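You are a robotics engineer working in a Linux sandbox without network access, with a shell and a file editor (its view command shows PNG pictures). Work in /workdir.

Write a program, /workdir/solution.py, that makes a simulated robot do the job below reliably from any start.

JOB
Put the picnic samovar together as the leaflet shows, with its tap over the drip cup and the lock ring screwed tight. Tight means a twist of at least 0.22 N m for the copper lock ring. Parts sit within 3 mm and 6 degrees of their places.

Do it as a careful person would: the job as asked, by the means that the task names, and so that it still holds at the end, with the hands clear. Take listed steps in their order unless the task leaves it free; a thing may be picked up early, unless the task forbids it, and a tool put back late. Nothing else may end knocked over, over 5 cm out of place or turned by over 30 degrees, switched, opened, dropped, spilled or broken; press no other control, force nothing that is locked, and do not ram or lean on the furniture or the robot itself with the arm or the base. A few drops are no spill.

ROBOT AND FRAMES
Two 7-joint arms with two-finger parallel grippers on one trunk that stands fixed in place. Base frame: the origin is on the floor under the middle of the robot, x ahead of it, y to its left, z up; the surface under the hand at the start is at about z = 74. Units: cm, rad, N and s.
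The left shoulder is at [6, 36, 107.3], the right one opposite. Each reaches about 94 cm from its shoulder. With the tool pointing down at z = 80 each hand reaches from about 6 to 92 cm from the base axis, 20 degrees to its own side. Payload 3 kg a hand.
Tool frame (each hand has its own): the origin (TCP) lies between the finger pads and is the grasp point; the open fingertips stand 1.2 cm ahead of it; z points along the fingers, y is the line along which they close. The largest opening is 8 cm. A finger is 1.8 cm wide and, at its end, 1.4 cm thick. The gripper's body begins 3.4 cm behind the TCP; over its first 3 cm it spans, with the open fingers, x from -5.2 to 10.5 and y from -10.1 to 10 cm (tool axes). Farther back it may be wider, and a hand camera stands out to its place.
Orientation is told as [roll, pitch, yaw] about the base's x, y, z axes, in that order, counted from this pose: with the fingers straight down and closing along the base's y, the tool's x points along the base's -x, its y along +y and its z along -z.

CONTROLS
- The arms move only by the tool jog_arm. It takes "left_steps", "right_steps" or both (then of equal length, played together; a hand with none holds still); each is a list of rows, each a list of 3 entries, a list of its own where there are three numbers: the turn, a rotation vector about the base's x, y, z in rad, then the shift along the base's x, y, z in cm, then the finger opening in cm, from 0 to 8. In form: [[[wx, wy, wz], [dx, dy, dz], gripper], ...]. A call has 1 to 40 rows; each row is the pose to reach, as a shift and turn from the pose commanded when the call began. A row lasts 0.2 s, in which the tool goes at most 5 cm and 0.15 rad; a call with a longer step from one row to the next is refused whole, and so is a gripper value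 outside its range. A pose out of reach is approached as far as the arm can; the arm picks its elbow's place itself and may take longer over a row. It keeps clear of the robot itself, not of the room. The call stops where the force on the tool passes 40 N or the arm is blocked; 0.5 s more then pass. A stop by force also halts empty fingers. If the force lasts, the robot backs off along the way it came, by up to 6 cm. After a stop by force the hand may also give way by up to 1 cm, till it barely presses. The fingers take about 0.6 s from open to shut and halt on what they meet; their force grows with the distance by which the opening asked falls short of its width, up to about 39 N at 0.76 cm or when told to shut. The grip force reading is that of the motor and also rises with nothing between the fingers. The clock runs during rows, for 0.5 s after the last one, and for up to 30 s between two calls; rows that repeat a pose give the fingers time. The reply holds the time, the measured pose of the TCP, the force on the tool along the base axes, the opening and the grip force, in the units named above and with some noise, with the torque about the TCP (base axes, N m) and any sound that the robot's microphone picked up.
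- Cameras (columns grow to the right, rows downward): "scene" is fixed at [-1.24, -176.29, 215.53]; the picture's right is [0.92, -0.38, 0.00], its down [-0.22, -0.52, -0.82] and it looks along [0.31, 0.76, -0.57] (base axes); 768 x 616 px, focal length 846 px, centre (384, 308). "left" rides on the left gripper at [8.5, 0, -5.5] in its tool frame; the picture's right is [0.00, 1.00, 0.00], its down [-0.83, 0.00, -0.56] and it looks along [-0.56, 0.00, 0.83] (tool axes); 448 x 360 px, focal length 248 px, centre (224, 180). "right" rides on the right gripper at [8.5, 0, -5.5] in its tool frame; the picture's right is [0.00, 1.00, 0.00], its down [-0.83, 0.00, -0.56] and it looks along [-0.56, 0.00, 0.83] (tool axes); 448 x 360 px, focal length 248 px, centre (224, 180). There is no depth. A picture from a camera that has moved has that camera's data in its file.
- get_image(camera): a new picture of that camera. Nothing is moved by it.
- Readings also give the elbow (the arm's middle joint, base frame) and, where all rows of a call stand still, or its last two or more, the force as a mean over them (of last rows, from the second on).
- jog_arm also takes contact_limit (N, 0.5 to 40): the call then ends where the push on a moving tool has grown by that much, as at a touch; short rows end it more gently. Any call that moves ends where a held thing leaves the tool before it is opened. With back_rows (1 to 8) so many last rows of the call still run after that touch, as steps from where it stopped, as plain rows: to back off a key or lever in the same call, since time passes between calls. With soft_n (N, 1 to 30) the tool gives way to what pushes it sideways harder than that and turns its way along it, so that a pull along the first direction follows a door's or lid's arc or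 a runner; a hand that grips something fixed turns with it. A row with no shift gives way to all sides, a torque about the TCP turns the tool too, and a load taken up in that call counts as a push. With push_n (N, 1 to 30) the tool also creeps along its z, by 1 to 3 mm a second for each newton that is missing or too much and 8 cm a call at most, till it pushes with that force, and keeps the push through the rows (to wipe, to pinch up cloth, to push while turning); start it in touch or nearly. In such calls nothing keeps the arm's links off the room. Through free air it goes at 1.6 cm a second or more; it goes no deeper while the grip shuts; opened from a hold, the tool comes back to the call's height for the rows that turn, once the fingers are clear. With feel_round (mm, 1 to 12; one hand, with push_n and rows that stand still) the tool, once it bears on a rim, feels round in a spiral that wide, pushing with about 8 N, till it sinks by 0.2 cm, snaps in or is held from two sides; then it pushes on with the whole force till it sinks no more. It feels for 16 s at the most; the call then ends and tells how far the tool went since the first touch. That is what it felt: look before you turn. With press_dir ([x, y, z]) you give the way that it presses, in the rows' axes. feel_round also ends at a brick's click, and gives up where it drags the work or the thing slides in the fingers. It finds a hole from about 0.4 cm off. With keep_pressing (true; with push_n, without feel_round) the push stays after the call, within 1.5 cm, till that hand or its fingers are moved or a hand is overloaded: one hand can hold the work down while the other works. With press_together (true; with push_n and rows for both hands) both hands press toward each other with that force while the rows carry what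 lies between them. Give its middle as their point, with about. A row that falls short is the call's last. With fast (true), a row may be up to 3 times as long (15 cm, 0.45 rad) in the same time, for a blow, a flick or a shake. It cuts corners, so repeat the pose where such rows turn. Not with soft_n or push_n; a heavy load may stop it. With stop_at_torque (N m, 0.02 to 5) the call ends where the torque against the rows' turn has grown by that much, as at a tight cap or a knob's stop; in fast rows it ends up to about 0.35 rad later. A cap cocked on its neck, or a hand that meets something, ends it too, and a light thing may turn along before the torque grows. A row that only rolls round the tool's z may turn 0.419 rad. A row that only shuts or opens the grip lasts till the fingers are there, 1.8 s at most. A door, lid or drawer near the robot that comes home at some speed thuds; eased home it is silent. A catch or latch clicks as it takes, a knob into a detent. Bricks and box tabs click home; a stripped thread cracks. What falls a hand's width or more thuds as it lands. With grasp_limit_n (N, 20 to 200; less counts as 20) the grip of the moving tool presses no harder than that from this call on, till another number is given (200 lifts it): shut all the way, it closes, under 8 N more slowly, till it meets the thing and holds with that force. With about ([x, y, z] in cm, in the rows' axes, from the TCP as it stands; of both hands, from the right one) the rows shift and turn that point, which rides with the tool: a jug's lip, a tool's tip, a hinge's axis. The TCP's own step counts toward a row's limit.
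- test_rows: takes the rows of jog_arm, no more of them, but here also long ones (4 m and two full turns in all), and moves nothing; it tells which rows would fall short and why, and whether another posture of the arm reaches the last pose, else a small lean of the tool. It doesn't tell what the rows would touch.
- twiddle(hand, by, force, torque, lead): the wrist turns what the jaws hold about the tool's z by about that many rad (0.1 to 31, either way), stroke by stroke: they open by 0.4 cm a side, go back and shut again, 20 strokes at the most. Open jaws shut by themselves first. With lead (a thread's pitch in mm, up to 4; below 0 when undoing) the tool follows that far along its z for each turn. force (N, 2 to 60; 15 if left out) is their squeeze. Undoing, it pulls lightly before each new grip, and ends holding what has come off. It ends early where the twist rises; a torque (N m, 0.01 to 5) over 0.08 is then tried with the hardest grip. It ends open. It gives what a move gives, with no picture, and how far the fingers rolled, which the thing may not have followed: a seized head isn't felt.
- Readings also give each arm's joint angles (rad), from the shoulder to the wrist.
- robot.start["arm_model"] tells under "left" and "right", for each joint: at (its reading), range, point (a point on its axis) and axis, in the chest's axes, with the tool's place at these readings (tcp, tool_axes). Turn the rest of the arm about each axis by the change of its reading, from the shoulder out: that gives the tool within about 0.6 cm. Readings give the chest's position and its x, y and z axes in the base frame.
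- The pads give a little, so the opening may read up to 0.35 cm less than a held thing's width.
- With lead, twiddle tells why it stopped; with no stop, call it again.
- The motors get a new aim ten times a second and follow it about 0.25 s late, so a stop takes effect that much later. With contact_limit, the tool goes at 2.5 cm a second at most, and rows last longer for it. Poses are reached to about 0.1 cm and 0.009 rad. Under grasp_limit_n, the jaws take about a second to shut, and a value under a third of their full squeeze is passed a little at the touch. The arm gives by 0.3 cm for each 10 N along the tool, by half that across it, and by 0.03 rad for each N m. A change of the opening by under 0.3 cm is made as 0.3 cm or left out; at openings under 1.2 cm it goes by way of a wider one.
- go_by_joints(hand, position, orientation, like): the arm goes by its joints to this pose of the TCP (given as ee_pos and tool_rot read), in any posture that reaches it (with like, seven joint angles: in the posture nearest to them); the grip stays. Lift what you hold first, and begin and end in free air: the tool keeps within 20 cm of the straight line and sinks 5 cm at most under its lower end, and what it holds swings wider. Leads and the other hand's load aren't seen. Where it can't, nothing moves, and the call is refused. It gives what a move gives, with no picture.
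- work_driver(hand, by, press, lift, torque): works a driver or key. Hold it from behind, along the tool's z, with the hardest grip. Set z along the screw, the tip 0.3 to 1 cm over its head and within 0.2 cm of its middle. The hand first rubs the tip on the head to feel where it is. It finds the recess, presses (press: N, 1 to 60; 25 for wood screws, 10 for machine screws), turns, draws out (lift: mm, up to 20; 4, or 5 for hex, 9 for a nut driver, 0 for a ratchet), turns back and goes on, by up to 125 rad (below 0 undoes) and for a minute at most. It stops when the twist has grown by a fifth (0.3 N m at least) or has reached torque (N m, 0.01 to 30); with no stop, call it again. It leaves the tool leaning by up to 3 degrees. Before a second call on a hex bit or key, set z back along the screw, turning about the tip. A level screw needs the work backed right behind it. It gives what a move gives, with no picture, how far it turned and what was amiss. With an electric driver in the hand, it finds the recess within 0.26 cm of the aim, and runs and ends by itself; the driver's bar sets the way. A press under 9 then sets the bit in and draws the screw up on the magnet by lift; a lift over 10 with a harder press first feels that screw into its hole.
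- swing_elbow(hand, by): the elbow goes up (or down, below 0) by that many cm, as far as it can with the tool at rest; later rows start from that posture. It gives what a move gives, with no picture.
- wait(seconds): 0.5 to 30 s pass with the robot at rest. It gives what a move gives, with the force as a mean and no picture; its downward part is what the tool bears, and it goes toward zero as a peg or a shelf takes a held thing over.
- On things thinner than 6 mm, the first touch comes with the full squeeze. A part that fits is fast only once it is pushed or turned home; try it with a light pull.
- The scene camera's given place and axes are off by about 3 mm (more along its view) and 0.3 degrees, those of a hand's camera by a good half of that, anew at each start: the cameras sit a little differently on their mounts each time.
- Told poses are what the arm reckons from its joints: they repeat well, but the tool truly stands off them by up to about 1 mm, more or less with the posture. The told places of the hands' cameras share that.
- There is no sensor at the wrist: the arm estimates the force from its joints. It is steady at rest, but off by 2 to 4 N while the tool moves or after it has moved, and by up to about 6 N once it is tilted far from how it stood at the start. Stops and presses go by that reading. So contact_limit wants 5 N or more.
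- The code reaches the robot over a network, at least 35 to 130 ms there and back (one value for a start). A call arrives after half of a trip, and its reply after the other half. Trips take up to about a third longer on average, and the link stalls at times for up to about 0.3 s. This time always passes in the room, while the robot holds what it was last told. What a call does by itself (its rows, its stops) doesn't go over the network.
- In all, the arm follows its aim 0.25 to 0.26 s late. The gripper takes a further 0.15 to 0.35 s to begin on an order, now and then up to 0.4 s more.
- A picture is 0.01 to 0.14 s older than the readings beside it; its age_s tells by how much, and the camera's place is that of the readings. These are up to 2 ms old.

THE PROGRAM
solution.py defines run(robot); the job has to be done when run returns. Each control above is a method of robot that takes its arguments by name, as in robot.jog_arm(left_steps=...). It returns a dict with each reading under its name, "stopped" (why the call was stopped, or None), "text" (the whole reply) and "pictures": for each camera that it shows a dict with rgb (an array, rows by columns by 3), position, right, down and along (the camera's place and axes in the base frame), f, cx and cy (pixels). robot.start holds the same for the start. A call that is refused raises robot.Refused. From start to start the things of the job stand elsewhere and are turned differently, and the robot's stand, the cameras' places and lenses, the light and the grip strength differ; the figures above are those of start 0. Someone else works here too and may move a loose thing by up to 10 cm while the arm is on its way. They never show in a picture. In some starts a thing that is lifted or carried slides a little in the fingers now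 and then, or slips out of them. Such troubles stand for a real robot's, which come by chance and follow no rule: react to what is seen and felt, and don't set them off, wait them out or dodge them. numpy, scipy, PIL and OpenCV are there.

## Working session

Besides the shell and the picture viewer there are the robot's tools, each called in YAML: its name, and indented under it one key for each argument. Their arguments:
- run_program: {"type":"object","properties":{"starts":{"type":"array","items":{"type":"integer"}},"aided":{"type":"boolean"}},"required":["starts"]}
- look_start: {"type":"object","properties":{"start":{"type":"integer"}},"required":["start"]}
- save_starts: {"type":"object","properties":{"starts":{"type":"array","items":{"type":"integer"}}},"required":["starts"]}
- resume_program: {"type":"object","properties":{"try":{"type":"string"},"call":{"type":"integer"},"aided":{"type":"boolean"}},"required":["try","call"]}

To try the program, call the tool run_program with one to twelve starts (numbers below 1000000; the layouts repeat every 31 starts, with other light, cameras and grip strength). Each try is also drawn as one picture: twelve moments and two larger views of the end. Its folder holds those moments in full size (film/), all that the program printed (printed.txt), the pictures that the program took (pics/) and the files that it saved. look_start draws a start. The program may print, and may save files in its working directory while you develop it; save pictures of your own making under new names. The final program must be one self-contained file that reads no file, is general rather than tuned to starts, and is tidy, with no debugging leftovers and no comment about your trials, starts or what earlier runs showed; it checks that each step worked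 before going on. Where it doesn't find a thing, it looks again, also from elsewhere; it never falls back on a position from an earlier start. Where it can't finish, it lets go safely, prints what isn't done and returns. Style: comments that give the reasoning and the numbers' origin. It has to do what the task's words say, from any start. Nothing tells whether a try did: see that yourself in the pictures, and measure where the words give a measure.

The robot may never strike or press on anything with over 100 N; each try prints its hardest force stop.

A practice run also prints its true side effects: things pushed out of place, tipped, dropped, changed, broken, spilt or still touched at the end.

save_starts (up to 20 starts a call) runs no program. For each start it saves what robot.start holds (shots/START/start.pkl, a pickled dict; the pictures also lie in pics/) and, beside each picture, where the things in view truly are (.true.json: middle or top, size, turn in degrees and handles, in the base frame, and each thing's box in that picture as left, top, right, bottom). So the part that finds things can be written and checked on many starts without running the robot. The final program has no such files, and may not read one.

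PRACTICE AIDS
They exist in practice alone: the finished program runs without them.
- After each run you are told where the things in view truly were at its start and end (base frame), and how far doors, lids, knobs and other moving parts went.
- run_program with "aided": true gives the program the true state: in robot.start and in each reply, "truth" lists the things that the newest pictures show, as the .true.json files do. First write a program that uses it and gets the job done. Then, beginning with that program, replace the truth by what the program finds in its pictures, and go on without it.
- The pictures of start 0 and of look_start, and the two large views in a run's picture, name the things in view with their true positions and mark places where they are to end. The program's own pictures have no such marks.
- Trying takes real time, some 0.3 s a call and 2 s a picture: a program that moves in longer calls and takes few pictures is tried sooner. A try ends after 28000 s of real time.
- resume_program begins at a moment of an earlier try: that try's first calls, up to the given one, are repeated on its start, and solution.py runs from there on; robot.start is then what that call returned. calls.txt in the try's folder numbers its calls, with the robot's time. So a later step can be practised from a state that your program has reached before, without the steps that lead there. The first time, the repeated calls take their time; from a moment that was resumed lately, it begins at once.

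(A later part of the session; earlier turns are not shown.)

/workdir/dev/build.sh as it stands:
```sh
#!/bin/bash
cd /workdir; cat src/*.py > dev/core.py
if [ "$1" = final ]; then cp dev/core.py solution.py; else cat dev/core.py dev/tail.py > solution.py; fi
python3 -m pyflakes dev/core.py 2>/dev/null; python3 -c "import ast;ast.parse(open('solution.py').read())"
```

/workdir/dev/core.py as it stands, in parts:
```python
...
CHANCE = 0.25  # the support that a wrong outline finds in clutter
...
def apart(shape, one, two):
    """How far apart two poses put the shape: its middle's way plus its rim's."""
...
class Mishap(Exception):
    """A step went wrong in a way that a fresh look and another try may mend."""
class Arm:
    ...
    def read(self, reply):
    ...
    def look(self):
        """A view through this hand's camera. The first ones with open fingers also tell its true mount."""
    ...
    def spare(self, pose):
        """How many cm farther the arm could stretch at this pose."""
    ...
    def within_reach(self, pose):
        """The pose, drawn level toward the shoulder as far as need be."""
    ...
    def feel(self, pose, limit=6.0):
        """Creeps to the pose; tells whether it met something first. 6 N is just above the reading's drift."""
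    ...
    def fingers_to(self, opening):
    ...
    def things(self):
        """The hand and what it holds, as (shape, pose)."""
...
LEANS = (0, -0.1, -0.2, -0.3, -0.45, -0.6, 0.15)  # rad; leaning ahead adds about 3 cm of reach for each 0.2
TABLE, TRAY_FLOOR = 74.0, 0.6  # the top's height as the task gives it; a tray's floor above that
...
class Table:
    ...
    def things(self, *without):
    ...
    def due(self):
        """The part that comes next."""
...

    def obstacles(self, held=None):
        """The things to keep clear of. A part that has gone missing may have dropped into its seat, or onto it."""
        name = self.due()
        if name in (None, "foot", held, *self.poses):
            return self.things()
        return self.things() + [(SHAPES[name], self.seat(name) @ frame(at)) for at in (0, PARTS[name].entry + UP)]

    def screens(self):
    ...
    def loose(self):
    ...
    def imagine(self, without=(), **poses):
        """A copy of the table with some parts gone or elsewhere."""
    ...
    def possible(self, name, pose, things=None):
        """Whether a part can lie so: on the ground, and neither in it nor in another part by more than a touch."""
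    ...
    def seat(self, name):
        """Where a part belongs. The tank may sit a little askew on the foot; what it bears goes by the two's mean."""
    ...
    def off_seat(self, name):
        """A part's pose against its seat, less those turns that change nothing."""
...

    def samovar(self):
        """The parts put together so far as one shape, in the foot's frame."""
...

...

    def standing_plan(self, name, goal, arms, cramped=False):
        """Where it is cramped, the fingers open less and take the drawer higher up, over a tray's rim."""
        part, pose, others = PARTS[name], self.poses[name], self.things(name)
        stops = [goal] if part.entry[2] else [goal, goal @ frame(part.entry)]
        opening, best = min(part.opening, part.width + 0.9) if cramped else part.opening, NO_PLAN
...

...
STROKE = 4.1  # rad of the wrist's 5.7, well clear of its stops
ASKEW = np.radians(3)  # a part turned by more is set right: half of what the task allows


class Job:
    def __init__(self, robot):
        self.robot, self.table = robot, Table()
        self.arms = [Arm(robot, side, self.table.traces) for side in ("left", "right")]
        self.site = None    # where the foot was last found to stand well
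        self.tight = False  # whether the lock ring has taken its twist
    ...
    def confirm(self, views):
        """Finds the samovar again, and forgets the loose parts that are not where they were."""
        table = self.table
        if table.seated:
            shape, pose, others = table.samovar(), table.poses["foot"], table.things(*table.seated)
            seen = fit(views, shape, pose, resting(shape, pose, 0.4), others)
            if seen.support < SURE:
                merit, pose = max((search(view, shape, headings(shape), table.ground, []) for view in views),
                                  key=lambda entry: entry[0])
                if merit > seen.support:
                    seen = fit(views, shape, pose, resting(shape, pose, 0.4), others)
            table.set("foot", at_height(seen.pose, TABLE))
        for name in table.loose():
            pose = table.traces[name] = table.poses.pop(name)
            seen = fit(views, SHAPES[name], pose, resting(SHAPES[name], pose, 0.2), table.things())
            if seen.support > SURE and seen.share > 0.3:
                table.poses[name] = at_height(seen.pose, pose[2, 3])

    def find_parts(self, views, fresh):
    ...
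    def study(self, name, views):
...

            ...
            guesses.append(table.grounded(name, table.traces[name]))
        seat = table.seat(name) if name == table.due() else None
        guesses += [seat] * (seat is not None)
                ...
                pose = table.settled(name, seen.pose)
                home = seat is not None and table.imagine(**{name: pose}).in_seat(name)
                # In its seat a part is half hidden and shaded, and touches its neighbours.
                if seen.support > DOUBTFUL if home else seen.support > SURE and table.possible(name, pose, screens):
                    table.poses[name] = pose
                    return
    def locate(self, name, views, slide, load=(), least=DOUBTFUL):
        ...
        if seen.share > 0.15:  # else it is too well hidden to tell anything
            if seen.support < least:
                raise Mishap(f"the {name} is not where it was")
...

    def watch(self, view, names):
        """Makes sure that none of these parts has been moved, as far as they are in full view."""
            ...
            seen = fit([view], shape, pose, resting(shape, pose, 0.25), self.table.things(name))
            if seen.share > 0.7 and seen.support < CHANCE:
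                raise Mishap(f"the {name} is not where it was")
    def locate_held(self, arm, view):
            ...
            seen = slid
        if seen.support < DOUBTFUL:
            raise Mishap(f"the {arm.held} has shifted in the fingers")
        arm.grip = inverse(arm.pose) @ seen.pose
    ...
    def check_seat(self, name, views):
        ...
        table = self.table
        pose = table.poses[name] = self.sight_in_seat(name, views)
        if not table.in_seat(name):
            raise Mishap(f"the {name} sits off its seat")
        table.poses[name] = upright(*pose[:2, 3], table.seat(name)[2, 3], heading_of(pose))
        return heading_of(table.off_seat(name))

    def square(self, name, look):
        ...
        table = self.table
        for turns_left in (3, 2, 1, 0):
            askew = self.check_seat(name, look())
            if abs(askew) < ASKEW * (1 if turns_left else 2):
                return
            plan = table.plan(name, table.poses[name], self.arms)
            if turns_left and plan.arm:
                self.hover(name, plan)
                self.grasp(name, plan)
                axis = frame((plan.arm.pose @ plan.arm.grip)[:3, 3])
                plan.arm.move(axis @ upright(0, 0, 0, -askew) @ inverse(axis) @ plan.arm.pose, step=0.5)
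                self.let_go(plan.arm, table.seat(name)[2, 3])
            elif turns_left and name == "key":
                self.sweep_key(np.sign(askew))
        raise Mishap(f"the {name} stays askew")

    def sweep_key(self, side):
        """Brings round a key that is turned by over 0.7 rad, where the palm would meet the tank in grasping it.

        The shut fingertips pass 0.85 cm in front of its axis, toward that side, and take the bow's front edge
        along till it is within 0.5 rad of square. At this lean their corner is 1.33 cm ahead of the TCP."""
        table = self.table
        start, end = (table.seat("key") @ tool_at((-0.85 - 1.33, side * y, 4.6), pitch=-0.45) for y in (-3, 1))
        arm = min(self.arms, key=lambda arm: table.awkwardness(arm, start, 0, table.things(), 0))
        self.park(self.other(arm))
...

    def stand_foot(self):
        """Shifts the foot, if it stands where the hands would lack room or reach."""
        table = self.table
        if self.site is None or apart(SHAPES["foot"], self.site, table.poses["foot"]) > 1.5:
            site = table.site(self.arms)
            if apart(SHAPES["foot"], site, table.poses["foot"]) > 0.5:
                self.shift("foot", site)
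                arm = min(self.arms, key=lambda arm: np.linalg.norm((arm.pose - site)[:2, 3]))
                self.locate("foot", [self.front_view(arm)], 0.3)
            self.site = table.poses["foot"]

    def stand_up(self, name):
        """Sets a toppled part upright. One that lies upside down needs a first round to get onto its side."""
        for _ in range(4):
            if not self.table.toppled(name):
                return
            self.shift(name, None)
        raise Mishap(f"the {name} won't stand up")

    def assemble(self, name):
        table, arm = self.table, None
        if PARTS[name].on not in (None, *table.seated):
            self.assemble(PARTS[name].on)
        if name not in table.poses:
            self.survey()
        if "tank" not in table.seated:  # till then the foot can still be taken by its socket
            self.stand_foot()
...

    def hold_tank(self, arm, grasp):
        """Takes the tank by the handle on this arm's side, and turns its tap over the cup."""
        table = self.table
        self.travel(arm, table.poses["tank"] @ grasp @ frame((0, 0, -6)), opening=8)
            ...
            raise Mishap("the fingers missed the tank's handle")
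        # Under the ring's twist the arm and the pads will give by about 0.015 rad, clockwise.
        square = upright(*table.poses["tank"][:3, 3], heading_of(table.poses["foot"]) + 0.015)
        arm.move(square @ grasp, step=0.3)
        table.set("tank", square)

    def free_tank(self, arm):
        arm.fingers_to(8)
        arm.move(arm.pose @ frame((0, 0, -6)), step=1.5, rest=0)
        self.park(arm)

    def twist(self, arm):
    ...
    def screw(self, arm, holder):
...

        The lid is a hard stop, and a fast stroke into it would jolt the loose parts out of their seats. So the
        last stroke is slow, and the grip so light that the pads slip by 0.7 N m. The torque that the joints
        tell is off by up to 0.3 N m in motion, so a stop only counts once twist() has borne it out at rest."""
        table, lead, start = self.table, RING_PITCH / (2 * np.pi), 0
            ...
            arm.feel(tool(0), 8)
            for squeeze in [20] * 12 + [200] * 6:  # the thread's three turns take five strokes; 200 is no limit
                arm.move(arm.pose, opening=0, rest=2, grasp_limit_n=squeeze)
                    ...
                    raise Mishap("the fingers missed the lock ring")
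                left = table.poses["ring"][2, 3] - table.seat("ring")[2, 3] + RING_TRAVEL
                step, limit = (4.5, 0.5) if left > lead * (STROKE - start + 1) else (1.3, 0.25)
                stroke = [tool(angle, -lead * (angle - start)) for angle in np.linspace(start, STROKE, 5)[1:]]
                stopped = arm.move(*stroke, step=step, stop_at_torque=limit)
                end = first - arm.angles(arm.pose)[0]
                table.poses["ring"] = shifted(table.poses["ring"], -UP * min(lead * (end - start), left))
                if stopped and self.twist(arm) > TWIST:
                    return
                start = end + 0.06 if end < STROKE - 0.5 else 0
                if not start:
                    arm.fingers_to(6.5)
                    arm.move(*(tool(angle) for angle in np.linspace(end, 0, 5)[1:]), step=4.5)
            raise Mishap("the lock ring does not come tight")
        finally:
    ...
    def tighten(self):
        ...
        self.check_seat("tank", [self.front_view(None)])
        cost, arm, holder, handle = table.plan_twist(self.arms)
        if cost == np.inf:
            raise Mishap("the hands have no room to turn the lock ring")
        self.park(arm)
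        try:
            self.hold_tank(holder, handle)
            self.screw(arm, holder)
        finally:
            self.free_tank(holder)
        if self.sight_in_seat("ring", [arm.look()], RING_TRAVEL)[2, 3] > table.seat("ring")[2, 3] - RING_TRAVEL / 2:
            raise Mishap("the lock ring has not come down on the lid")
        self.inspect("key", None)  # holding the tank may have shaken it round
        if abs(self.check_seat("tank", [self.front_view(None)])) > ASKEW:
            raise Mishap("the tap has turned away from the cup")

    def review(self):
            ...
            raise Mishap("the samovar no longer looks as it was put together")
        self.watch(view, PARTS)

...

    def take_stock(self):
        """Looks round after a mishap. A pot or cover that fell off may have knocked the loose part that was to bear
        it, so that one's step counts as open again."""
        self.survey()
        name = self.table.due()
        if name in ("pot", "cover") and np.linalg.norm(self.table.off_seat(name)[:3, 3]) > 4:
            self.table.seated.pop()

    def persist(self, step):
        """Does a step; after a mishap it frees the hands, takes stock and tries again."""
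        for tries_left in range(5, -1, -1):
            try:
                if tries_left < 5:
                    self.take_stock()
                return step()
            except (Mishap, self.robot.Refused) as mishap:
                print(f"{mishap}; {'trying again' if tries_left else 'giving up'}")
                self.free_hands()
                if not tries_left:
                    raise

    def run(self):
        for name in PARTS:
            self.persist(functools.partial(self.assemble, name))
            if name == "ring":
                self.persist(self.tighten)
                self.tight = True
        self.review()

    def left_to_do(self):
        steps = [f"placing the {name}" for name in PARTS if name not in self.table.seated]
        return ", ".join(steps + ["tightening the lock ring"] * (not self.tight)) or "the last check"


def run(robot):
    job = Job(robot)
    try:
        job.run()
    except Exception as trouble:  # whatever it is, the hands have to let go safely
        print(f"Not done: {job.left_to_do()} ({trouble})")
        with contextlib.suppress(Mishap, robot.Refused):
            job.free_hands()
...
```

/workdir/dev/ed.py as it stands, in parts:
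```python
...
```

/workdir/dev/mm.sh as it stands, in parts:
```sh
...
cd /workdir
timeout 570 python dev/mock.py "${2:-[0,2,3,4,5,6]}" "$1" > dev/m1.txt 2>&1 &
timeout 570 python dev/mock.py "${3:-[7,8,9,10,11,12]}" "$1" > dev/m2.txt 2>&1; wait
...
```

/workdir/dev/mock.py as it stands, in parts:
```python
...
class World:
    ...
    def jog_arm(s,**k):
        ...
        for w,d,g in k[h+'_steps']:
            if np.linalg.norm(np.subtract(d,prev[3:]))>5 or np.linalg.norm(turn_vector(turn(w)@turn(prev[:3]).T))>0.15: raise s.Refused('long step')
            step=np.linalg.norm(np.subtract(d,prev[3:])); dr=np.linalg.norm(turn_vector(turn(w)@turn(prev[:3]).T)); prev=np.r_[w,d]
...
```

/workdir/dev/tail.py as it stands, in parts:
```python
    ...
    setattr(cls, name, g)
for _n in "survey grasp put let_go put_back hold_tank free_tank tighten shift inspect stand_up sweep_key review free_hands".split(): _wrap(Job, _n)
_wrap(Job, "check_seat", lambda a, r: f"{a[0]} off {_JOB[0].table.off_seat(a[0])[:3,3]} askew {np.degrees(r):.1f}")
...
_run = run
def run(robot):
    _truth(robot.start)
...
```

```bash
cd /workdir && cp -r src dev/src_ctx11 && python - <<'E'
import sys; sys.path.append('/workdir/dev')
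from ed import *
# --- thresholds
sub(G,'''ASKEW = np.radians(3)  # a part turned by more is set right: half of what the task allows

''','''ASKEW = np.radians(3)  # a part turned by more is set right: half of what the task allows


def shows_in_seat(name, seen):
    """An empty seat's own edges lend a part up to 0.33 of support. The grate, deep in shade, may get little more."""
    return seen.support > (DOUBTFUL if name == "grate" else SURE)

''')
sub(G,'''                home = seat is not None and table.imagine(**{name: pose}).in_seat(name)
                # In its seat a part is half hidden and shaded, and touches its neighbours.
                if seen.support > DOUBTFUL if home else seen.support > SURE and table.possible(name, pose, screens):
''','''                home = seat is not None and table.imagine(**{name: pose}).in_seat(name)
                if shows_in_seat(name, seen) if home else seen.support > SURE and table.possible(name, pose, screens):
''')
sub(G,'''        if seen.support < DOUBTFUL:
            raise Mishap(f"the {name} is not to be seen in its seat")''','''        if not shows_in_seat(name, seen):
            raise Mishap(f"the {name} is not to be seen in its seat")''')
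sub(G,'''    def watch(self, view, names):''','''    def watch(self, view, names, least=CHANCE):''')
sub(G,'''seen.support < CHANCE:''','''seen.support < least:''')
sub(G,'''        self.watch(view, PARTS)''','''        self.watch(view, PARTS, DOUBTFUL)''')
# --- check_seat / square
sub(G,'''        pose = table.poses[name] = self.sight_in_seat(name, views)
        if not table.in_seat(name):
            raise Mishap(f"the {name} sits off its seat")
        table.poses[name] = upright(*pose[:2, 3], table.seat(name)[2, 3], heading_of(pose))
''','''        pose = self.sight_in_seat(name, views)
        if not table.imagine(**{name: pose}).in_seat(name):
            table.poses[name] = pose
            raise Mishap(f"the {name} sits off its seat")
        table.set(name, upright(*pose[:2, 3], table.seat(name)[2, 3], heading_of(pose)))
''')
sub(G,'''        table = self.table
        for turns_left in (3, 2, 1, 0):
            askew = self.check_seat(name, look())
            if abs(askew) < ASKEW * (1 if turns_left else 2):
                return
            plan = table.plan(name, table.poses[name], self.arms)
            if turns_left and plan.arm:
                self.hover(name, plan)
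                self.grasp(name, plan)
                axis = frame((plan.arm.pose @ plan.arm.grip)[:3, 3])
                plan.arm.move(axis @ upright(0, 0, 0, -askew) @ inverse(axis) @ plan.arm.pose, step=0.5)
                self.let_go(plan.arm, table.seat(name)[2, 3])
            elif turns_left and name == "key":
                self.sweep_key(np.sign(askew))
        raise Mishap(f"the {name} stays askew")
''','''        for turns_left in (3, 2, 1, 0):
            askew = self.check_seat(name, look())
            if abs(askew) < ASKEW * (1 if turns_left else 2):
                return
            if turns_left:
                self.turn_back(name, askew)
        raise Mishap(f"the {name} stays askew")

    def turn_back(self, name, askew):
        table = self.table
        if name == "tank" and "ring" in table.seated:  # which covers the chimney
            with self.tank_squared():
                return
        plan = table.plan(name, table.poses[name], self.arms)
        if plan.arm:
            self.hover(name, plan)
            self.grasp(name, plan)
            axis = frame((plan.arm.pose @ plan.arm.grip)[:3, 3])
            plan.arm.move(axis @ upright(0, 0, 0, -askew) @ inverse(axis) @ plan.arm.pose, step=0.5)
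            self.let_go(plan.arm, table.seat(name)[2, 3])
        elif name == "key":
            self.sweep_key(np.sign(askew))
''')
# --- foot
sub(G,'''            site = table.site(self.arms)
            if apart(SHAPES["foot"], site, table.poses["foot"]) > 0.5:
                self.shift("foot", site)
''','''            site = table.site(self.arms)
            if not table.imagine(set(table.loose()) - {"foot"}).plan("foot", site, self.arms).arm:
                self.draw_foot(site)
                site = table.site(self.arms)
            if apart(SHAPES["foot"], site, table.poses["foot"]) > 0.5:
                self.shift("foot", site)
''')
sub(G,'''    def stand_up(self, name):''','''    def draw_foot(self, site):
        """Drags a foot whose socket is out of reach lengthwise toward its site, the fingertips in the cup's ring."""
        table = self.table
        length = min(-(inverse(table.poses["foot"]) @ site)[0, 3], 10)
        if length < 1 or "cup" in table.seated:
            return

        def tool(lean, height):
            tips = carry(table.poses["foot"], PARTS["cup"].seat) + UP * (height + 0.9 * abs(np.sin(lean)))
            return tool_at(tips, 0, lean) @ frame((0, 0, -1.2))

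        arm, lean = min(itertools.product(self.arms, LEANS), key=lambda way: 10 * abs(way[1])
                        + table.awkwardness(way[0], tool(way[1], 1), 0, table.things(), 4))
        self.park(self.other(arm))
        self.travel(arm, arm.within_reach(tool(lean, 5)), opening=0)
        self.locate("foot", [arm.look()], 0.3)
        arm.move(tool(lean, 1), step=1.0)
        arm.feel(tool(lean, -0.5))
        arm.feel(shifted(arm.pose, -length * table.poses["foot"][:3, 0]), 25)  # twice the foot's weight
        table.poses["foot"] = shifted(table.poses["foot"], (arm.pose - tool(lean, 0))[:3, 3] * [1, 1, 0])
        self.survey()

    def stand_up(self, name):''')
sub(G,'''        if PARTS[name].on not in (None, *table.seated):
            self.assemble(PARTS[name].on)
''','')
# --- tank holding
sub(G,'''    def hold_tank(self, arm, grasp):
        """Takes the tank by the handle on this arm's side, and turns its tap over the cup."""
''','''    def hold_tank(self, arm, grasp, ahead):
        """Turns the tank by the handle on this arm's side till its tap is over the cup, or that many rad past it.

        The fingers then stay 0.2 cm off the handle's ends. So they bar the tank from turning, but don't strain
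        it in its socket, from which it would come free with a jolt."""
''')
sub(G,'''        # Under the ring's twist the arm and the pads will give by about 0.015 rad, clockwise.
        square = upright(*table.poses["tank"][:3, 3], heading_of(table.poses["foot"]) + 0.015)
        arm.move(square @ grasp, step=0.3)
        table.set("tank", square)

    def free_tank(self, arm):
        arm.fingers_to(8)
        arm.move(arm.pose @ frame((0, 0, -6)), step=1.5, rest=0)
        self.park(arm)
''','''        square = upright(*table.poses["tank"][:3, 3], heading_of(table.poses["foot"]) + ahead)
        arm.move(square @ grasp, step=0.3)
        table.set("tank", square)
        arm.fingers_to(HANDLE_LENGTH + 0.45)

    @contextlib.contextmanager
    def tank_squared(self, ahead=0.0):
        """Has one hand square the tank and keep it so; gives the arm that is left for the ring, and the holding one."""
        cost, arm, holder, handle = self.table.plan_twist(self.arms)
        if cost == np.inf:
            raise Mishap("the hands have no room at the tank")
        self.park(arm)
        try:
            self.hold_tank(holder, handle, ahead)
            yield arm, holder
        finally:
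            holder.fingers_to(8)
            holder.move(holder.pose @ frame((0, 0, -6)), step=1.5, rest=0)
            self.park(holder)
''')
sub(G,'''        The lid is a hard stop, and a fast stroke into it would jolt the loose parts out of their seats. So the
        last stroke is slow, and the grip so light that the pads slip by 0.7 N m. The torque that the joints
''','''        The lid is a hard stop, and a fast stroke into it would jolt the loose parts out of their seats. So the
        last rad is slow, and the grip so light that the pads slip by 0.7 N m. The torque that the joints
''')
sub(G,'''# the thread's three turns take five strokes; 200 is no limit''','''# the thread's three turns take six strokes; 200 is no limit''')
sub(G,'''                left = table.poses["ring"][2, 3] - table.seat("ring")[2, 3] + RING_TRAVEL
                step, limit = (4.5, 0.5) if left > lead * (STROKE - start + 1) else (1.3, 0.25)
                stroke = [tool(angle, -lead * (angle - start)) for angle in np.linspace(start, STROKE, 5)[1:]]
                stopped = arm.move(*stroke, step=step, stop_at_torque=limit)
                end = first - arm.angles(arm.pose)[0]
                table.poses["ring"] = shifted(table.poses["ring"], -UP * min(lead * (end - start), left))
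                if stopped and self.twist(arm) > TWIST:
                    return
                start = end + 0.06 if end < STROKE - 0.5 else 0
                if not start:
                    arm.fingers_to(6.5)
                    arm.move(*(tool(angle) for angle in np.linspace(end, 0, 5)[1:]), step=4.5)
''','''                left = (table.poses["ring"][2, 3] - table.seat("ring")[2, 3] + RING_TRAVEL) / lead
                fast = left > 1.5
                angles = np.linspace(start, min(STROKE, start + left - 1) if fast else STROKE, 5)[1:]
                pace = dict(step=10, fast=True, stop_at_torque=0.5) if fast else dict(step=1.3, stop_at_torque=0.25)
                stopped = arm.move(*(tool(angle, -lead * (angle - start)) for angle in angles), **pace)
                tight = stopped and self.twist(arm) > TWIST
                end = first - arm.angles(arm.pose)[0]
                table.poses["ring"] = shifted(table.poses["ring"], -UP * lead * min(end - start, left))
                if tight:
                    return
                if (start := end) > STROKE - 0.5:
                    arm.fingers_to(7.5)
                    arm.move(*(tool(angle) for angle in np.linspace(end, 0, 5)[1:]), step=4.5)
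                    start = 0
''')
sub(G,'''        cost, arm, holder, handle = table.plan_twist(self.arms)
        if cost == np.inf:
            raise Mishap("the hands have no room to turn the lock ring")
        self.park(arm)
        try:
            self.hold_tank(holder, handle)
            self.screw(arm, holder)
        finally:
            self.free_tank(holder)
''','''        # The twist will take the tank back by 0.04 rad: its handle's play between the fingers, and the arm's give.
        with self.tank_squared(ahead=0.04) as (arm, holder):
            self.screw(arm, holder)
''')
sub(G,'''        self.inspect("key", None)  # holding the tank may have shaken it round
        if abs(self.check_seat("tank", [self.front_view(None)])) > ASKEW:
            raise Mishap("the tap has turned away from the cup")
''','''        self.tight = True
        self.recheck_tap()

    def recheck_tap(self):
        """Whatever shakes the tank may turn it, or jolt its key round or out."""
        self.inspect("tank", None)
        self.table.reopen("key")
''')
s=open(G).read()
i=s.index('    def take_stock(self):'); j=s.index('def run(robot):')
s=s[:i]+'''    def take_stock(self):
        """Looks round after a mishap, and opens the steps of those parts again that a falling one may have knocked."""
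        table = self.table
        self.survey()
        name = table.due()
        if name in ("pot", "cover") and np.linalg.norm(table.off_seat(name)[:3, 3]) > 4:
            table.reopen(PARTS[name].on)
        if "tank" not in table.seated:
            table.reopen("cup")
        elif self.tight:
            self.recheck_tap()

    def open_steps(self):
        """The leaflet's steps that are still to do, as (words, method)."""
        for name in PARTS:
            if name not in self.table.seated:
                yield f"placing the {name}", functools.partial(self.assemble, name)
            if name == "ring" and not self.tight:
                yield "tightening the lock ring", self.tighten

    def run(self):
        """Does the first open step till none is left. After a mishap it frees the hands and takes stock first."""
        mishaps, unsure = collections.Counter(), False
        while steps := list(self.open_steps()):
            words, step = steps[0]
            try:
                (self.take_stock if unsure else step)()
                unsure = False
            except (Mishap, self.robot.Refused) as mishap:
                mishaps[words] += 1
                if mishaps[words] == TRIES:
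                    raise
                print(f"{mishap}; trying again")
                self.free_hands()
                unsure = True
        self.review()


'''+s[j:]
open(G,'w').write(s)
sub(G,'''        print(f"Not done: {job.left_to_do()} ({trouble})")
''','''        undone = ", ".join(words for words, _ in job.open_steps()) or "the last check"
        print(f"Not done: {undone} ({trouble})")
''')
sub(G,'''ASKEW = np.radians(3)  # a part turned by more is set right: half of what the task allows
''','''ASKEW = np.radians(3)  # a part turned by more is set right: half of what the task allows
TRIES = 7  # for each of the leaflet's steps
''')
sub(F,'''    def samovar(self):''','''    def reopen(self, name):
        """Counts a part's step as open again. It is taken to be in its seat till a close look tells otherwise."""
        if name in self.seated:
            self.seated.remove(name)
            self.poses[name] = upright(*self.seat(name)[:3, 3], heading_of(self.poses[name]))

    def samovar(self):''')
sub('dev/tail.py','hold_tank free_tank tighten','hold_tank draw_foot take_stock turn_back tighten')
sub('dev/mock.py',"@turn(prev[:3]).T))>0.15: raise","@turn(prev[:3]).T))>(0.45 if k.get('fast') else 0.15): raise")
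E
sh dev/build.sh; awk 'length>120' src/*.py; sh dev/mm.sh "{}"
```

```text
0 {} done 245 calls 32 s
2 {} done 244 calls 36 s
3 {} done 243 calls 31 s
4 {} done 242 calls 40 s
5 {} done 224 calls 30 s
6 {} done 239 calls 27 s
7 {} done 241 calls 27 s
8 {} done 240 calls 27 s
9 {} done 243 calls 31 s
10 {} done 239 calls 126 s
11 {} done 244 calls 40 s
12 {} done 241 calls 34 s
```

```bash
cd /workdir && python - <<'E'
import sys; sys.path.append('/workdir/dev')
from ed import *
sub(F,'''    def obstacles(self, held=None):
        """The things to keep clear of. A part that has gone missing may have dropped into its seat, or onto it."""
        name = self.due()
        if name in (None, "foot", held, *self.poses):
            return self.things()
        return self.things() + [(SHAPES[name], self.seat(name) @ frame(at)) for at in (0, PARTS[name].entry + UP)]
''','''    def begun(self):
        """The parts whose turn has come: the one before them in the leaflet is seated."""
        return [name for before, name in itertools.pairwise(PARTS) if before in self.seated]

    def obstacles(self, held=None):
        """The things to keep clear of. A part that has gone missing may have dropped into its seat, or onto it."""
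        return self.things() + [(SHAPES[name], self.seat(name) @ frame(at)) for name in self.begun()
                                if name not in (held, *self.poses) for at in (0, PARTS[name].entry + UP)]
''')
sub(G,"seat = table.seat(name) if name == table.due() else None","seat = table.seat(name) if name in table.begun() else None")
E
sh dev/build.sh; cat dev/mkresume.py; grep -n "look\|SURVEY\|SITE\|MISHAP\|PLAN\|SHIFT" runs/037_start68/log.txt | head -40; sed -n 20,40p runs/037_start68/calls.txt | cut -c1-150
```

```text
"mkresume.py RUN START SHOT 'body' : solution.py = core + tail + a job that starts from that shot's table"
import sys; sys.path.insert(0,'dev')
from sv import *
run,start,i=map(int,sys.argv[1:4]); body=sys.argv[4]
s=shots(run,start)[i]; S=shots(run,start)
mounts={c:[x['mount'].tolist() for x in S if x['cam']==c][-1] for c in ('left','right')}
state=dict(poses={k:v.tolist() for k,v in s['poses'].items()},trays=[t.tolist() for t in s['trays']],stands=[t.tolist() for t in s['stands']],seated=s['seated'],mounts=mounts)
src=open('dev/core.py').read()+open('dev/tail.py').read()+f'''
_STATE={state!r}
_orig_run=Job.run
def _resumed(self):
    job=self; T=table=self.table; T.poses={{k:np.array(v) for k,v in _STATE['poses'].items()}}
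    T.trays=[np.array(v) for v in _STATE['trays']]; T.stands=[np.array(v) for v in _STATE['stands']]; T.seated=list(_STATE['seated'])
    for arm in self.arms: arm.mounts=[np.array(_STATE['mounts'][arm.side])]*5
'''+''.join('    '+l+'\n' for l in body.split('\n'))+'_jrun=_resumed\n'
open('solution.py','w').write(src)
1:[  0     0] SURVEY
4:[  3     6]   look 0 right
7:[  6     8]   look 1 left
12:[ 11    14]   look 2 left
64:[ 11    14] SITE [75.44 -2.06 74.  ] h9.0 t0.0
65:[ 11    14] SHIFT foot 
66:[ 11    14] PLAN foot cost 1.6 right grasp [ 1.32 -0.1  -0.  ] w6.36 put [ 1.2 -0.1  0. ] goal [75.44 -2.06 74.  ] h9.0 t0.0
71:[ 16    52]   look 3 right
73:[ 16    52] MISHAP in shift the foot is not where it was
77:[ 18    56] SURVEY
80:[ 21    60]   look 4 right
83:[ 24    62]   look 5 left
88:[ 29    70]   look 6 left
112:[ 29    70] SITE [75.16 -2.67 74.  ] h9.6 t0.0
113:[ 29    70] SHIFT foot 
114:[ 29    70] PLAN foot none
115:[ 29    70] MISHAP in aside neither hand can take the foot where it lies
116:[ 29    70] MISHAP in shift neither hand can take the foot where it lies
120:[ 31    93] SURVEY
125:[ 36    99]   look 7 right
128:[ 39   102]   look 8 left
133:[ 44   109]   look 9 left
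153:[ 44   109] SITE [75.17 -2.7  74.  ] h9.5 t0.0
154:[ 44   109] SHIFT foot 
155:[ 44   109] PLAN foot none
156:[ 44   109] MISHAP in aside neither hand can take the foot where it lies
157:[ 44   109] MISHAP in shift neither hand can take the foot where it lies
161:[ 46   128] SURVEY
166:[ 51   136]   look 10 right
169:[ 54   139]   look 11 left
174:[ 59   146]   look 12 left
194:[ 59   146] SITE [75.16 -2.67 74.  ] h9.4 t0.0
195:[ 59   146] SHIFT foot 
196:[ 59   146] PLAN foot none
197:[ 59   146] MISHAP in aside neither hand can take the foot where it lies
198:[ 59   146] MISHAP in shift neither hand can take the foot where it lies
202:[ 61   164] SURVEY
207:[ 66   171]   look 13 right
210:[ 69   173]   look 14 left
215:[ 74   179]   look 15 left
20 59.6 s jog_arm
21 59.6 s get_image
22 61.2 s jog_arm
23 62.2 s jog_arm
24 62.2 s get_image
25 64.6 s jog_arm
26 66.3 s jog_arm
27 68.6 s jog_arm
28 69.6 s jog_arm
29 69.6 s get_image
30 91.8 s jog_arm
31 92.7 s jog_arm
32 95.5 s jog_arm
33 96.5 s jog_arm
34 98.0 s jog_arm
35 99.0 s jog_arm
36 99.0 s get_image
37 100.6 s jog_arm
38 101.6 s jog_arm
39 101.6 s get_image
40 104.0 s jog_arm
```

```bash
cd /workdir && python dev/mkresume.py 37 68 7 "_SPY[:]=['foot']
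job.assemble('foot')
job.assemble('cup')"; tail -8 solution.py | cut -c1-150
```

```text
def _resumed(self):
    job=self; T=table=self.table; T.poses={k:np.array(v) for k,v in _STATE['poses'].items()}
    T.trays=[np.array(v) for v in _STATE['trays']]; T.stands=[np.array(v) for v in _STATE['stands']]; T.seated=list(_STATE['seated'])
    for arm in self.arms: arm.mounts=[np.array(_STATE['mounts'][arm.side])]*5
    _SPY[:]=['foot']
    job.assemble('foot')
    job.assemble('cup')
_jrun=_resumed
```

resume_program:
  try: "037_start68"
  call: 29
  aided: true

```text
start 68: the program ran to its end; ended at 137 s after 24 calls; force stops 0; side effects: none; picture: runs/045_start68/film.png
truly, at the start (base frame, cm): samovar foot middle [77.3, -12.2, 77.0], turned -74.0 degrees; ash drawer middle [69.5, -34.6, 75.6], turned -95.0 degrees; samovar tank middle [81.5, 28.2, 82.5], turned -88.0 degrees; iron grate middle [77.9, 15.5, 76.0], turned -88.0 degrees; samovar ring lid middle [87.1, -46.6, 75.9], turned -95.0 degrees; tap key middle [68.9, 15.1, 77.2], turned -88.0 degrees; brass drip cup middle [68.2, 22.1, 75.9], turned -88.0 degrees; samovar crown middle [76.9, -47.8, 76.1], turned -95.0 degrees; blue china cover middle [68.5, -46.6, 76.1], turned -95.0 degrees; blue china pot middle [82.6, -34.0, 77.5], turned -95.0 degrees; copper lock ring middle [67.5, 30.6, 75.2], turned -88.0 degrees; samovar tank tray middle [78.6, 24.0, 74.9], turned -88.0 degrees
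truly, at the end (base frame, cm): samovar foot middle [84.0, -9.1, 77.0], turned -74.0 degrees; ash drawer middle [69.5, -34.6, 75.6], turned -95.0 degrees; samovar tank middle [81.5, 28.2, 82.5], turned -88.0 degrees; iron grate middle [77.9, 15.5, 76.0], turned -88.0 degrees; samovar ring lid middle [87.1, -46.6, 75.9], turned -95.0 degrees; tap key middle [68.9, 15.1, 77.2], turned -88.0 degrees; brass drip cup middle [68.2, 22.1, 75.9], turned -88.0 degrees; samovar crown middle [76.9, -47.8, 76.1], turned -95.0 degrees; blue china cover middle [68.5, -46.6, 76.1], turned -95.0 degrees; blue china pot middle [82.6, -34.0, 77.5], turned -95.0 degrees; copper lock ring middle [67.5, 30.6, 75.2], turned -88.0 degrees
Not done: placing the foot, placing the cup, placing the drawer, placing the grate, placing the tank, placing the key, placing the lid, placing the ring, tightening the lock ring, placing the crown, placing the pot, placing the cover (neither hand can take the foot where it lies)
calls 24 time 137.3 pictures 4
```

```bash
cd /workdir && cut -c1-260 runs/045_start68/log.txt | head -40
```

```text
[  0     0] SITE [75.16 -2.67 74.  ] h9.6 t0.0
[  0     0] DRAW_FOOT 
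[  1    85]   jog_ l 11  [45.94, 39.96, 105.0] [-0.002, 0.004, 0.003] F [1.0, -0.4, -0.4] w 7.99 0.1   foot=17[90.   -7.08 74.  ]t0
[  2    86]   jog_ l 2  [46.08, 40.01, 105.01] [0.002, 0.006, 0.003] F [0.7, -0.9, -0.6] w 7.99 0.1   foot=17[90.   -7.08 74.  ]t0
[  3    89]   jog_ r 12  [79.61, -10.25, 91.26] [0.004, 0.003, 0.002] F [-0.6, -0.6, 0.2] w 0.0 27.6   foot=17[90.   -7.08 74.  ]t0
[  4    91]   jog_ r 7  [79.65, -10.29, 80.48] [0.0, -0.005, 0.001] F [-0.2, 0.1, 1.1] w 0.0 27.2   foot=17[90.   -7.08 74.  ]t0
[  5    91]   look 0 right
[  5    91]     fit foot [0] s0.3 sup 0.71 sh 0.63 n612 [90.31 -7.15 74.05] h16.6 t0.0 d[0.15 0.02 0.05] ERR [ 0.31 -0.07  0.05] h-0.4 tt0
[  6    93]   jog_ r 5  [79.75, -10.31, 76.64] [0.003, 0.004, -0.004] F [0.5, 0.5, -0.1] w 0.0 27.8   foot=17[90.   -7.08 74.  ]t0
[  7    94]   jog_ r 5 {'contact_limit': 6.0} [79.84, -10.29, 75.76] [0.002, 0.004, -0.004] F [0.6, 0.0, 0.1] w 0.0 27.2 stopped in row 5 (right hand): the force on the tool changed by as much as was asked; the commanded pose now lies on the row's line, as far
[  8    96]   jog_ r 21 {'contact_limit': 25} [77.01, -11.04, 76.09] [0.005, -0.007, 0.0] F [-0.5, -0.1, -0.4] w 0.0 27.5 stopped in row 8 (right hand): the force on the tool changed by as much as was asked; the commanded pose now lies on the row's line, as fa
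[  8    96] SURVEY
[  9    98]   jog_ r 7  [77.04, -11.07, 95.62] [0.007, -0.007, 0.0] F [-0.1, 0.2, -0.9] w 0.0 27.7   foot=16[88.02 -7.95 74.  ]t0
[ 10   101]   jog_ r 8  [60.03, -31.89, 104.03] [0.0, -0.004, 0.001] F [-0.1, 0.1, 0.2] w 7.99 0.1   foot=16[88.02 -7.95 74.  ]t0
[ 11   103]   jog_ r 2  [60.02, -32.11, 103.97] [0.003, 0.003, 0.002] F [0.4, 0.3, 0.4] w 7.99 0.0   foot=16[88.02 -7.95 74.  ]t0
[ 12   103]   look 1 right
[ 13   105]   jog_ l 5  [59.99, 29.92, 103.99] [0.0, 0.004, 0.005] F [0.0, 0.5, 0.0] w 7.99 0.1   foot=16[88.02 -7.95 74.  ]t0
[ 14   106]   jog_ l 2  [59.99, 30.1, 104.02] [-0.005, -0.007, -0.004] F [1.1, -0.2, 0.4] w 7.99 0.1   foot=16[88.02 -7.95 74.  ]t0
[ 15   106]   look 2 left
[ 16   107]   jog_ r 5  [45.94, -39.9, 104.96] [-0.004, -0.005, -0.005] F [0.8, 0.5, 0.3] w 7.99 0.2   foot=16[88.02 -7.95 74.  ]t0
[ 17   108]   jog_ r 2  [45.99, -40.03, 105.01] [-0.002, 0.005, 0.004] F [-0.3, 0.6, 0.4] w 7.99 0.1   foot=16[88.02 -7.95 74.  ]t0
[ 18   110]   jog_ l 8  [59.94, 1.01, 103.92] [0.005, 0.0, 0.002] F [1.3, 0.2, -0.1] w 7.99 0.1   foot=16[88.02 -7.95 74.  ]t0
[ 19   111]   jog_ l 2  [60.05, 0.97, 104.08] [0.001, -0.002, 0.0] F [0.4, 0.5, 0.0] w 7.99 0.0   foot=16[88.02 -7.95 74.  ]t0
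[ 20   111]   look 3 left
[ 20   111]     search ? 1 0.62 [ 78.54 -39.66  73.82] h175.5 t0.0
[ 20   111]     search ? 2 0.52 [78.11 23.7  73.82] h2.0 t0.0
[ 20   111]     search ? 3 0.52 [78.28 24.   73.73] h-177.7 t0.0
[ 20   111]     fit tray [1, 2, 3] s0.4 sup 0.49 sh 0.95 n1613 [ 78.54 -39.66  73.85] h-4.5 t0.0 d[ 0.02  0.02 -0.15] 
[ 20   111]     fit tray [1, 2, 3] s0.4 sup 0.37 sh 1.00 n2234 [78.07 24.07 74.12] h-178.0 t0.0 d[-0.17 -0.11  0.12] 
[ 20   111]     fit tray [1, 2, 3] s0.4 sup 0.49 sh 0.96 n1619 [ 78.56 -39.65  73.79] h175.4 t0.0 d[ 0.02  0.01 -0.03] 
[ 20   111]     fit tray [1, 2, 3] s0.4 sup 0.36 sh 1.00 n2250 [78.21 24.   73.76] h1.9 t0.0 d[ 0.1   0.3  -0.06] 
[ 20   111]     fit tray [1, 2, 3] s0.4 sup 0.41 sh 1.00 n2250 [78.29 24.19 73.57] h-177.9 t0.0 d[ 0.01  0.19 -0.16] 
[ 20   111]     fit lid [1, 2, 3] s0.2 sup 0.78 sh 1.00 n375 [ 87.04 -46.59  74.61] h-0.0 t0.0 d[-0.05  0.04  0.01] ERR [-0.06  0.01  0.01] h0.0 tt0
[ 20   111]     fit pot [1, 2, 3] s0.2 sup 0.54 sh 1.00 n803 [ 82.46 -34.2   74.61] h-4.8 t0.0 d[-0.01  0.03  0.01] ERR [-0.13 -0.    0.01] h0.2 tt0
[ 20   111]     fit tank [1, 2, 3] s0.2 sup 0.46 sh 1.00 n1469 [84.67 28.25 74.56] h2.1 t0.0 d[ 0.02  0.01 -0.04] ERR [ 0.3  -0.05 -0.04] h0.1 tt0
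[ 20   111]     fit ring [1, 2, 3] s0.2 sup 0.78 sh 1.00 n363 [67.65 30.64 74.63] h-0.0 t0.0 d[0.   0.01 0.03] ERR [0.15 0.04 0.03] h-0.0 tt0
[ 20   111]     fit crown [1, 2, 3] s0.2 sup 0.76 sh 1.00 n308 [ 76.95 -47.8   74.59] h0.0 t0.0 d[-0.01  0.04 -0.01] ERR [ 0.05  0.   -0.01] h0.0 tt0
[ 20   111]     fit cover [1, 2, 3] s0.2 sup 0.72 sh 1.00 n124 [ 68.42 -46.54  74.65] h0.0 t0.0 d[0.01 0.03 0.05] ERR [-0.08  0.06  0.05] h0.0 tt0
[ 20   111]     fit grate [1, 2, 3] s0.2 sup 0.62 sh 1.00 n306 [78.05 15.5  74.52] h-0.0 t0.0 d[-0.01  0.01 -0.08] ERR [ 0.15 -0.   -0.08] h-0.0 tt0
[ 20   111]     fit cup [1, 2, 3] s0.2 sup 0.58 sh 1.00 n493 [68.28 22.18 74.57] h0.0 t0.0 d[ 0.03  0.05 -0.03] ERR [ 0.08  0.08 -0.03] h-0.0 tt0
```

```bash
cd /workdir && sed -n 28,40p runs/045_start68/calls.txt; cat > solution.py <<'E'
import numpy as np
def show(r,tag=''):
    t=[o for o in r.get('truth') or [] if o['name']=='samovar foot']
    print(tag, r['right_ee_pos'],r['right_contact_force'],[(o['centre'],o['yaw']) for o in t],(r['stopped'] or '')[:300])
def run(robot):
    robot.get_image(camera='scene')
    show(robot.start)
    d=np.array([-0.96,-0.28,0])
    show(robot.jog_arm(right_steps=[[[0,0,0],[0,0,0.1],0]]*2))
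    for k in range(4):
        show(robot.jog_arm(right_steps=[[[0,0,0],(d*0.25*min(i+1,4)).tolist(),0] for i in range(7)]))
    show(robot.jog_arm(right_steps=[[[0,0,0],(d*0.5*min(i+1,10)).tolist(),0] for i in range(13)]))
E
```

```text
28 69.6 s jog_arm
29 69.6 s get_image
30 85.1 s jog_arm
31 86.0 s jog_arm
32 89.0 s jog_arm
33 91.0 s jog_arm
34 91.0 s get_image
35 92.8 s jog_arm
36 94.2 s jog_arm
37 96.5 s jog_arm
38 98.5 s jog_arm
39 101.4 s jog_arm
40 103.1 s jog_arm
```

resume_program:
  try: "045_start68"
  call: 36
  aided: true

```text
start 68: the program ran to its end; ended at 106 s after 7 calls; force stops 0; side effects: none; picture: runs/046_start68/film.png
truly, at the start (base frame, cm): samovar foot middle [77.3, -12.2, 77.0], turned -74.0 degrees; ash drawer middle [69.5, -34.6, 75.6], turned -95.0 degrees; samovar tank middle [81.5, 28.2, 82.5], turned -88.0 degrees; iron grate middle [77.9, 15.5, 76.0], turned -88.0 degrees; samovar ring lid middle [87.1, -46.6, 75.9], turned -95.0 degrees; tap key middle [68.9, 15.1, 77.2], turned -88.0 degrees; brass drip cup middle [68.2, 22.1, 75.9], turned -88.0 degrees; samovar crown middle [76.9, -47.8, 76.1], turned -95.0 degrees; blue china cover middle [68.5, -46.6, 76.1], turned -95.0 degrees; blue china pot middle [82.6, -34.0, 77.5], turned -95.0 degrees; copper lock ring middle [67.5, 30.6, 75.2], turned -88.0 degrees; samovar tank tray middle [78.6, 24.0, 74.9], turned -88.0 degrees
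truly, at the end (base frame, cm): samovar foot middle [83.0, -9.5, 77.0], turned -74.0 degrees; ash drawer middle [69.5, -34.6, 75.6], turned -95.0 degrees; samovar tank middle [81.5, 28.2, 82.5], turned -88.0 degrees; iron grate middle [77.9, 15.5, 76.0], turned -88.0 degrees; samovar ring lid middle [87.1, -46.6, 75.9], turned -95.0 degrees; tap key middle [68.9, 15.1, 77.2], turned -88.0 degrees; brass drip cup middle [68.2, 22.1, 75.9], turned -88.0 degrees; samovar crown middle [76.9, -47.8, 76.1], turned -95.0 degrees; blue china cover middle [68.5, -46.6, 76.1], turned -95.0 degrees; blue china pot middle [82.6, -34.0, 77.5], turned -95.0 degrees; copper lock ring middle [67.5, 30.6, 75.2], turned -88.0 degrees; china teapot tray middle [79.1, -39.9, 74.7], turned -95.0 degrees; samovar tank tray middle [78.6, 24.0, 74.9], turned -88.0 degrees; samovar leaflet middle [111.6, -7.1, 87.3], turned -86.0 degrees
 [79.84, -10.29, 75.74] [0.6, 0.0, 0.1] [([86.0, -8.3, 77.0], -73.0)] stopped in row 5 (right hand): the force on the tool changed by as much as was asked; the commanded pose now lies on the row's line, as far along as the tool got
 [79.83, -10.27, 75.84] [0.7, -0.3, -0.4] [([86.0, -8.3, 77.0], -73.0)] 
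 [78.95, -10.57, 75.84] [4.2, 1.6, -1.9] [([86.0, -8.3, 77.0], -73.0)] 
 [78.19, -10.74, 76.14] [7.3, 3.3, 0.6] [([85.4, -8.6, 77.0], -74.0)] 
 [77.32, -10.97, 76.21] [8.4, 3.4, 2.4] [([84.6, -8.9, 77.0], -74.0)] 
 [76.29, -11.28, 76.23] [8.4, 3.7, 3.2] [([83.6, -9.3, 77.0], -74.0)] 
 [71.26, -12.75, 75.84] [1.4, 0.9, 0.7] [([83.0, -9.5, 77.0], -74.0)]
```

```bash
cd /workdir && python - <<'E'
import sys; sys.path.append('/workdir/dev')
from ed import *
s=open(G).read()
i=s.index('    def stand_foot(self):'); j=s.index('    def stand_up(self, name):')
s=s[:i]+'''    def stand_foot(self):
        """Shifts the foot, if it stands where the hands would lack room or reach."""
        table = self.table
        if self.site is None or apart(SHAPES["foot"], self.site, table.poses["foot"]) > 1.5:
            site = table.site(self.arms)
            if apart(SHAPES["foot"], site, table.poses["foot"]) > 0.5:
                if table.imagine(set(table.loose()) - {"foot"}).plan("foot", site, self.arms).arm:
                    self.shift("foot", site)
                else:
                    self.draw_foot(site)
                arm = min(self.arms, key=lambda arm: np.linalg.norm((arm.pose - site)[:2, 3]))
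                self.locate("foot", [self.front_view(arm)], 0.3)
            self.site = table.poses["foot"]

    def draw_foot(self, site):
        """Slides the foot to its site from so far off that the pads can only close across it, where it would tip."""
        plan = self.table.standing_plan("foot", site, self.arms, closing=ANY)
        if not plan.arm:
            raise Mishap("the foot is out of reach")
        self.hover("foot", plan)
        self.recognise("foot", plan.arm.look())
        self.grasp("foot", plan)
        plan.arm.feel(site @ inverse(plan.arm.grip), 25)  # twice its weight
        self.let_go(plan.arm, TABLE)

'''+s[j:]
open(G,'w').write(s)
sub(F,'''    def standing_plan(self, name, goal, arms, cramped=False):''','''    def standing_plan(self, name, goal, arms, cramped=False, **changes):''')
sub(F,'''        part, pose, others = PARTS[name], self.poses[name], self.things(name)
        stops''','''        part, pose, others = PARTS[name]._replace(**changes), self.poses[name], self.things(name)
        stops''')
E
sh dev/build.sh;  python dev/mkresume.py 37 68 7 "_SPY[:]=['foot']
job.assemble('foot')
job.assemble('cup')"
```

```text
(no output)
```

resume_program:
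  try: "037_start68"
  call: 29
  aided: true

```text
start 68: the program ran to its end; ended at 88 s after 4 calls; force stops 0; side effects: none; picture: runs/047_start68/film.png
truly, at the start (base frame, cm): samovar foot middle [77.3, -12.2, 77.0], turned -74.0 degrees; ash drawer middle [69.5, -34.6, 75.6], turned -95.0 degrees; samovar tank middle [81.5, 28.2, 82.5], turned -88.0 degrees; iron grate middle [77.9, 15.5, 76.0], turned -88.0 degrees; samovar ring lid middle [87.1, -46.6, 75.9], turned -95.0 degrees; tap key middle [68.9, 15.1, 77.2], turned -88.0 degrees; brass drip cup middle [68.2, 22.1, 75.9], turned -88.0 degrees; samovar crown middle [76.9, -47.8, 76.1], turned -95.0 degrees; blue china cover middle [68.5, -46.6, 76.1], turned -95.0 degrees; blue china pot middle [82.6, -34.0, 77.5], turned -95.0 degrees; copper lock ring middle [67.5, 30.6, 75.2], turned -88.0 degrees; samovar tank tray middle [78.6, 24.0, 74.9], turned -88.0 degrees
truly, at the end (base frame, cm): samovar foot middle [86.0, -8.3, 77.0], turned -73.0 degrees; ash drawer middle [69.5, -34.6, 75.6], turned -95.0 degrees; samovar tank middle [81.5, 28.2, 82.5], turned -88.0 degrees; iron grate middle [77.9, 15.5, 76.0], turned -88.0 degrees; samovar ring lid middle [87.1, -46.6, 75.9], turned -95.0 degrees; tap key middle [68.9, 15.1, 77.2], turned -88.0 degrees; brass drip cup middle [68.2, 22.1, 75.9], turned -88.0 degrees; samovar crown middle [76.9, -47.8, 76.1], turned -95.0 degrees; blue china cover middle [68.5, -46.6, 76.1], turned -95.0 degrees; blue china pot middle [82.6, -34.0, 77.5], turned -95.0 degrees; copper lock ring middle [67.5, 30.6, 75.2], turned -88.0 degrees
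Not done: placing the foot, placing the cup, placing the drawer, placing the grate, placing the tank, placing the key, placing the lid, placing the ring, tightening the lock ring, placing the crown, placing the pot, placing the cover (the foot is out of reach)
calls 4 time 88.2 pictures 0
```

```bash
cd /workdir && cat > dev/t1.py <<'E'
import sys; sys.path.insert(0,'dev')
from sv import *; from mock import World
s=shots(37,68)[7]; job=Job(World(68%31,{})); T=job.table
T.poses=dict(s['poses']); T.trays=s['trays']; T.stands=s['stands']
print(T.poses['foot'][:3,3])
for lean in LEANS+(-0.8,-1.0):
    for arm in job.arms:
        rise = 0.9 * abs(np.sin(lean)) - 1.2 * (1 - np.cos(lean))
        t=T.poses['foot']@upright(0,0,5.8+rise,0)@tool_at(0,0,lean)
        print(lean,arm.side,round(arm.spare(t),1),T.awkwardness(arm,t,8,T.things(),3))
E
python dev/t1.py
```

```text
[90.16 -7.17 74.  ]
0 left -14.1 inf
0 right -8.6 inf
-0.1 left -12.7 inf
-0.1 right -6.6 inf
-0.2 left -11.4 inf
-0.2 right -4.8 inf
-0.3 left -10.2 inf
-0.3 right -3.2 inf
-0.45 left -8.7 inf
-0.45 right -1.2 inf
-0.6 left -7.5 inf
-0.6 right 0.3 inf
0.15 left -16.4 inf
0.15 right -11.6 inf
-0.8 left -6.3 inf
-0.8 right 1.3 3.0392876336382617
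-1.0 left -5.7 inf
-1.0 right 1.1 inf
```

```bash
cd /workdir && cat > solution.py <<'E'
import numpy as np
def show(r,tag=''):
    t=[o for o in r.get('truth') or [] if o['name']=='samovar foot']
    print(tag, r['right_ee_pos'],r['right_contact_force'],[(o['centre'],o['yaw']) for o in t],(r['stopped'] or '')[:100])
def run(robot):
    robot.get_image(camera='scene')
    d=np.array([-0.96,-0.28,0])
    show(robot.jog_arm(right_steps=[[[0,0,0],(d*0.3*(i+1)).tolist(),0] for i in range(33)],push_n=6))
    show(robot.jog_arm(right_steps=[[[0,0,0],[0,0,i+1],0] for i in range(4)]))
E
```

```text
(no output)
```

resume_program:
  try: "045_start68"
  call: 36
  aided: true

```text
start 68: the program ran to its end; ended at 103 s after 3 calls; force stops 0; side effects: none; picture: runs/048_start68/film.png
truly, at the start (base frame, cm): samovar foot middle [77.3, -12.2, 77.0], turned -74.0 degrees; ash drawer middle [69.5, -34.6, 75.6], turned -95.0 degrees; samovar tank middle [81.5, 28.2, 82.5], turned -88.0 degrees; iron grate middle [77.9, 15.5, 76.0], turned -88.0 degrees; samovar ring lid middle [87.1, -46.6, 75.9], turned -95.0 degrees; tap key middle [68.9, 15.1, 77.2], turned -88.0 degrees; brass drip cup middle [68.2, 22.1, 75.9], turned -88.0 degrees; samovar crown middle [76.9, -47.8, 76.1], turned -95.0 degrees; blue china cover middle [68.5, -46.6, 76.1], turned -95.0 degrees; blue china pot middle [82.6, -34.0, 77.5], turned -95.0 degrees; copper lock ring middle [67.5, 30.6, 75.2], turned -88.0 degrees; samovar tank tray middle [78.6, 24.0, 74.9], turned -88.0 degrees
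truly, at the end (base frame, cm): samovar foot middle [77.7, -11.1, 77.0], turned -74.0 degrees; ash drawer middle [69.5, -34.6, 75.6], turned -95.0 degrees; samovar tank middle [81.5, 28.2, 82.5], turned -88.0 degrees; iron grate middle [77.9, 15.5, 76.0], turned -88.0 degrees; samovar ring lid middle [87.1, -46.6, 75.9], turned -95.0 degrees; tap key middle [68.9, 15.1, 77.2], turned -88.0 degrees; brass drip cup middle [68.2, 22.1, 75.9], turned -88.0 degrees; samovar crown middle [76.9, -47.8, 76.1], turned -95.0 degrees; blue china cover middle [68.5, -46.6, 76.1], turned -95.0 degrees; blue china pot middle [82.6, -34.0, 77.5], turned -95.0 degrees; copper lock ring middle [67.5, 30.6, 75.2], turned -88.0 degrees; china teapot tray middle [79.1, -39.9, 74.7], turned -95.0 degrees; samovar tank tray middle [78.6, 24.0, 74.9], turned -88.0 degrees; samovar leaflet middle [111.6, -7.1, 87.3], turned -86.0 degrees
 [70.8, -12.9, 75.75] [12.4, 3.7, 7.5] [([78.1, -11.0, 77.0], -74.0)] 
 [70.4, -13.08, 79.13] [-0.9, -0.1, -1.3] [([77.7, -11.1, 77.0], -74.0)]
```

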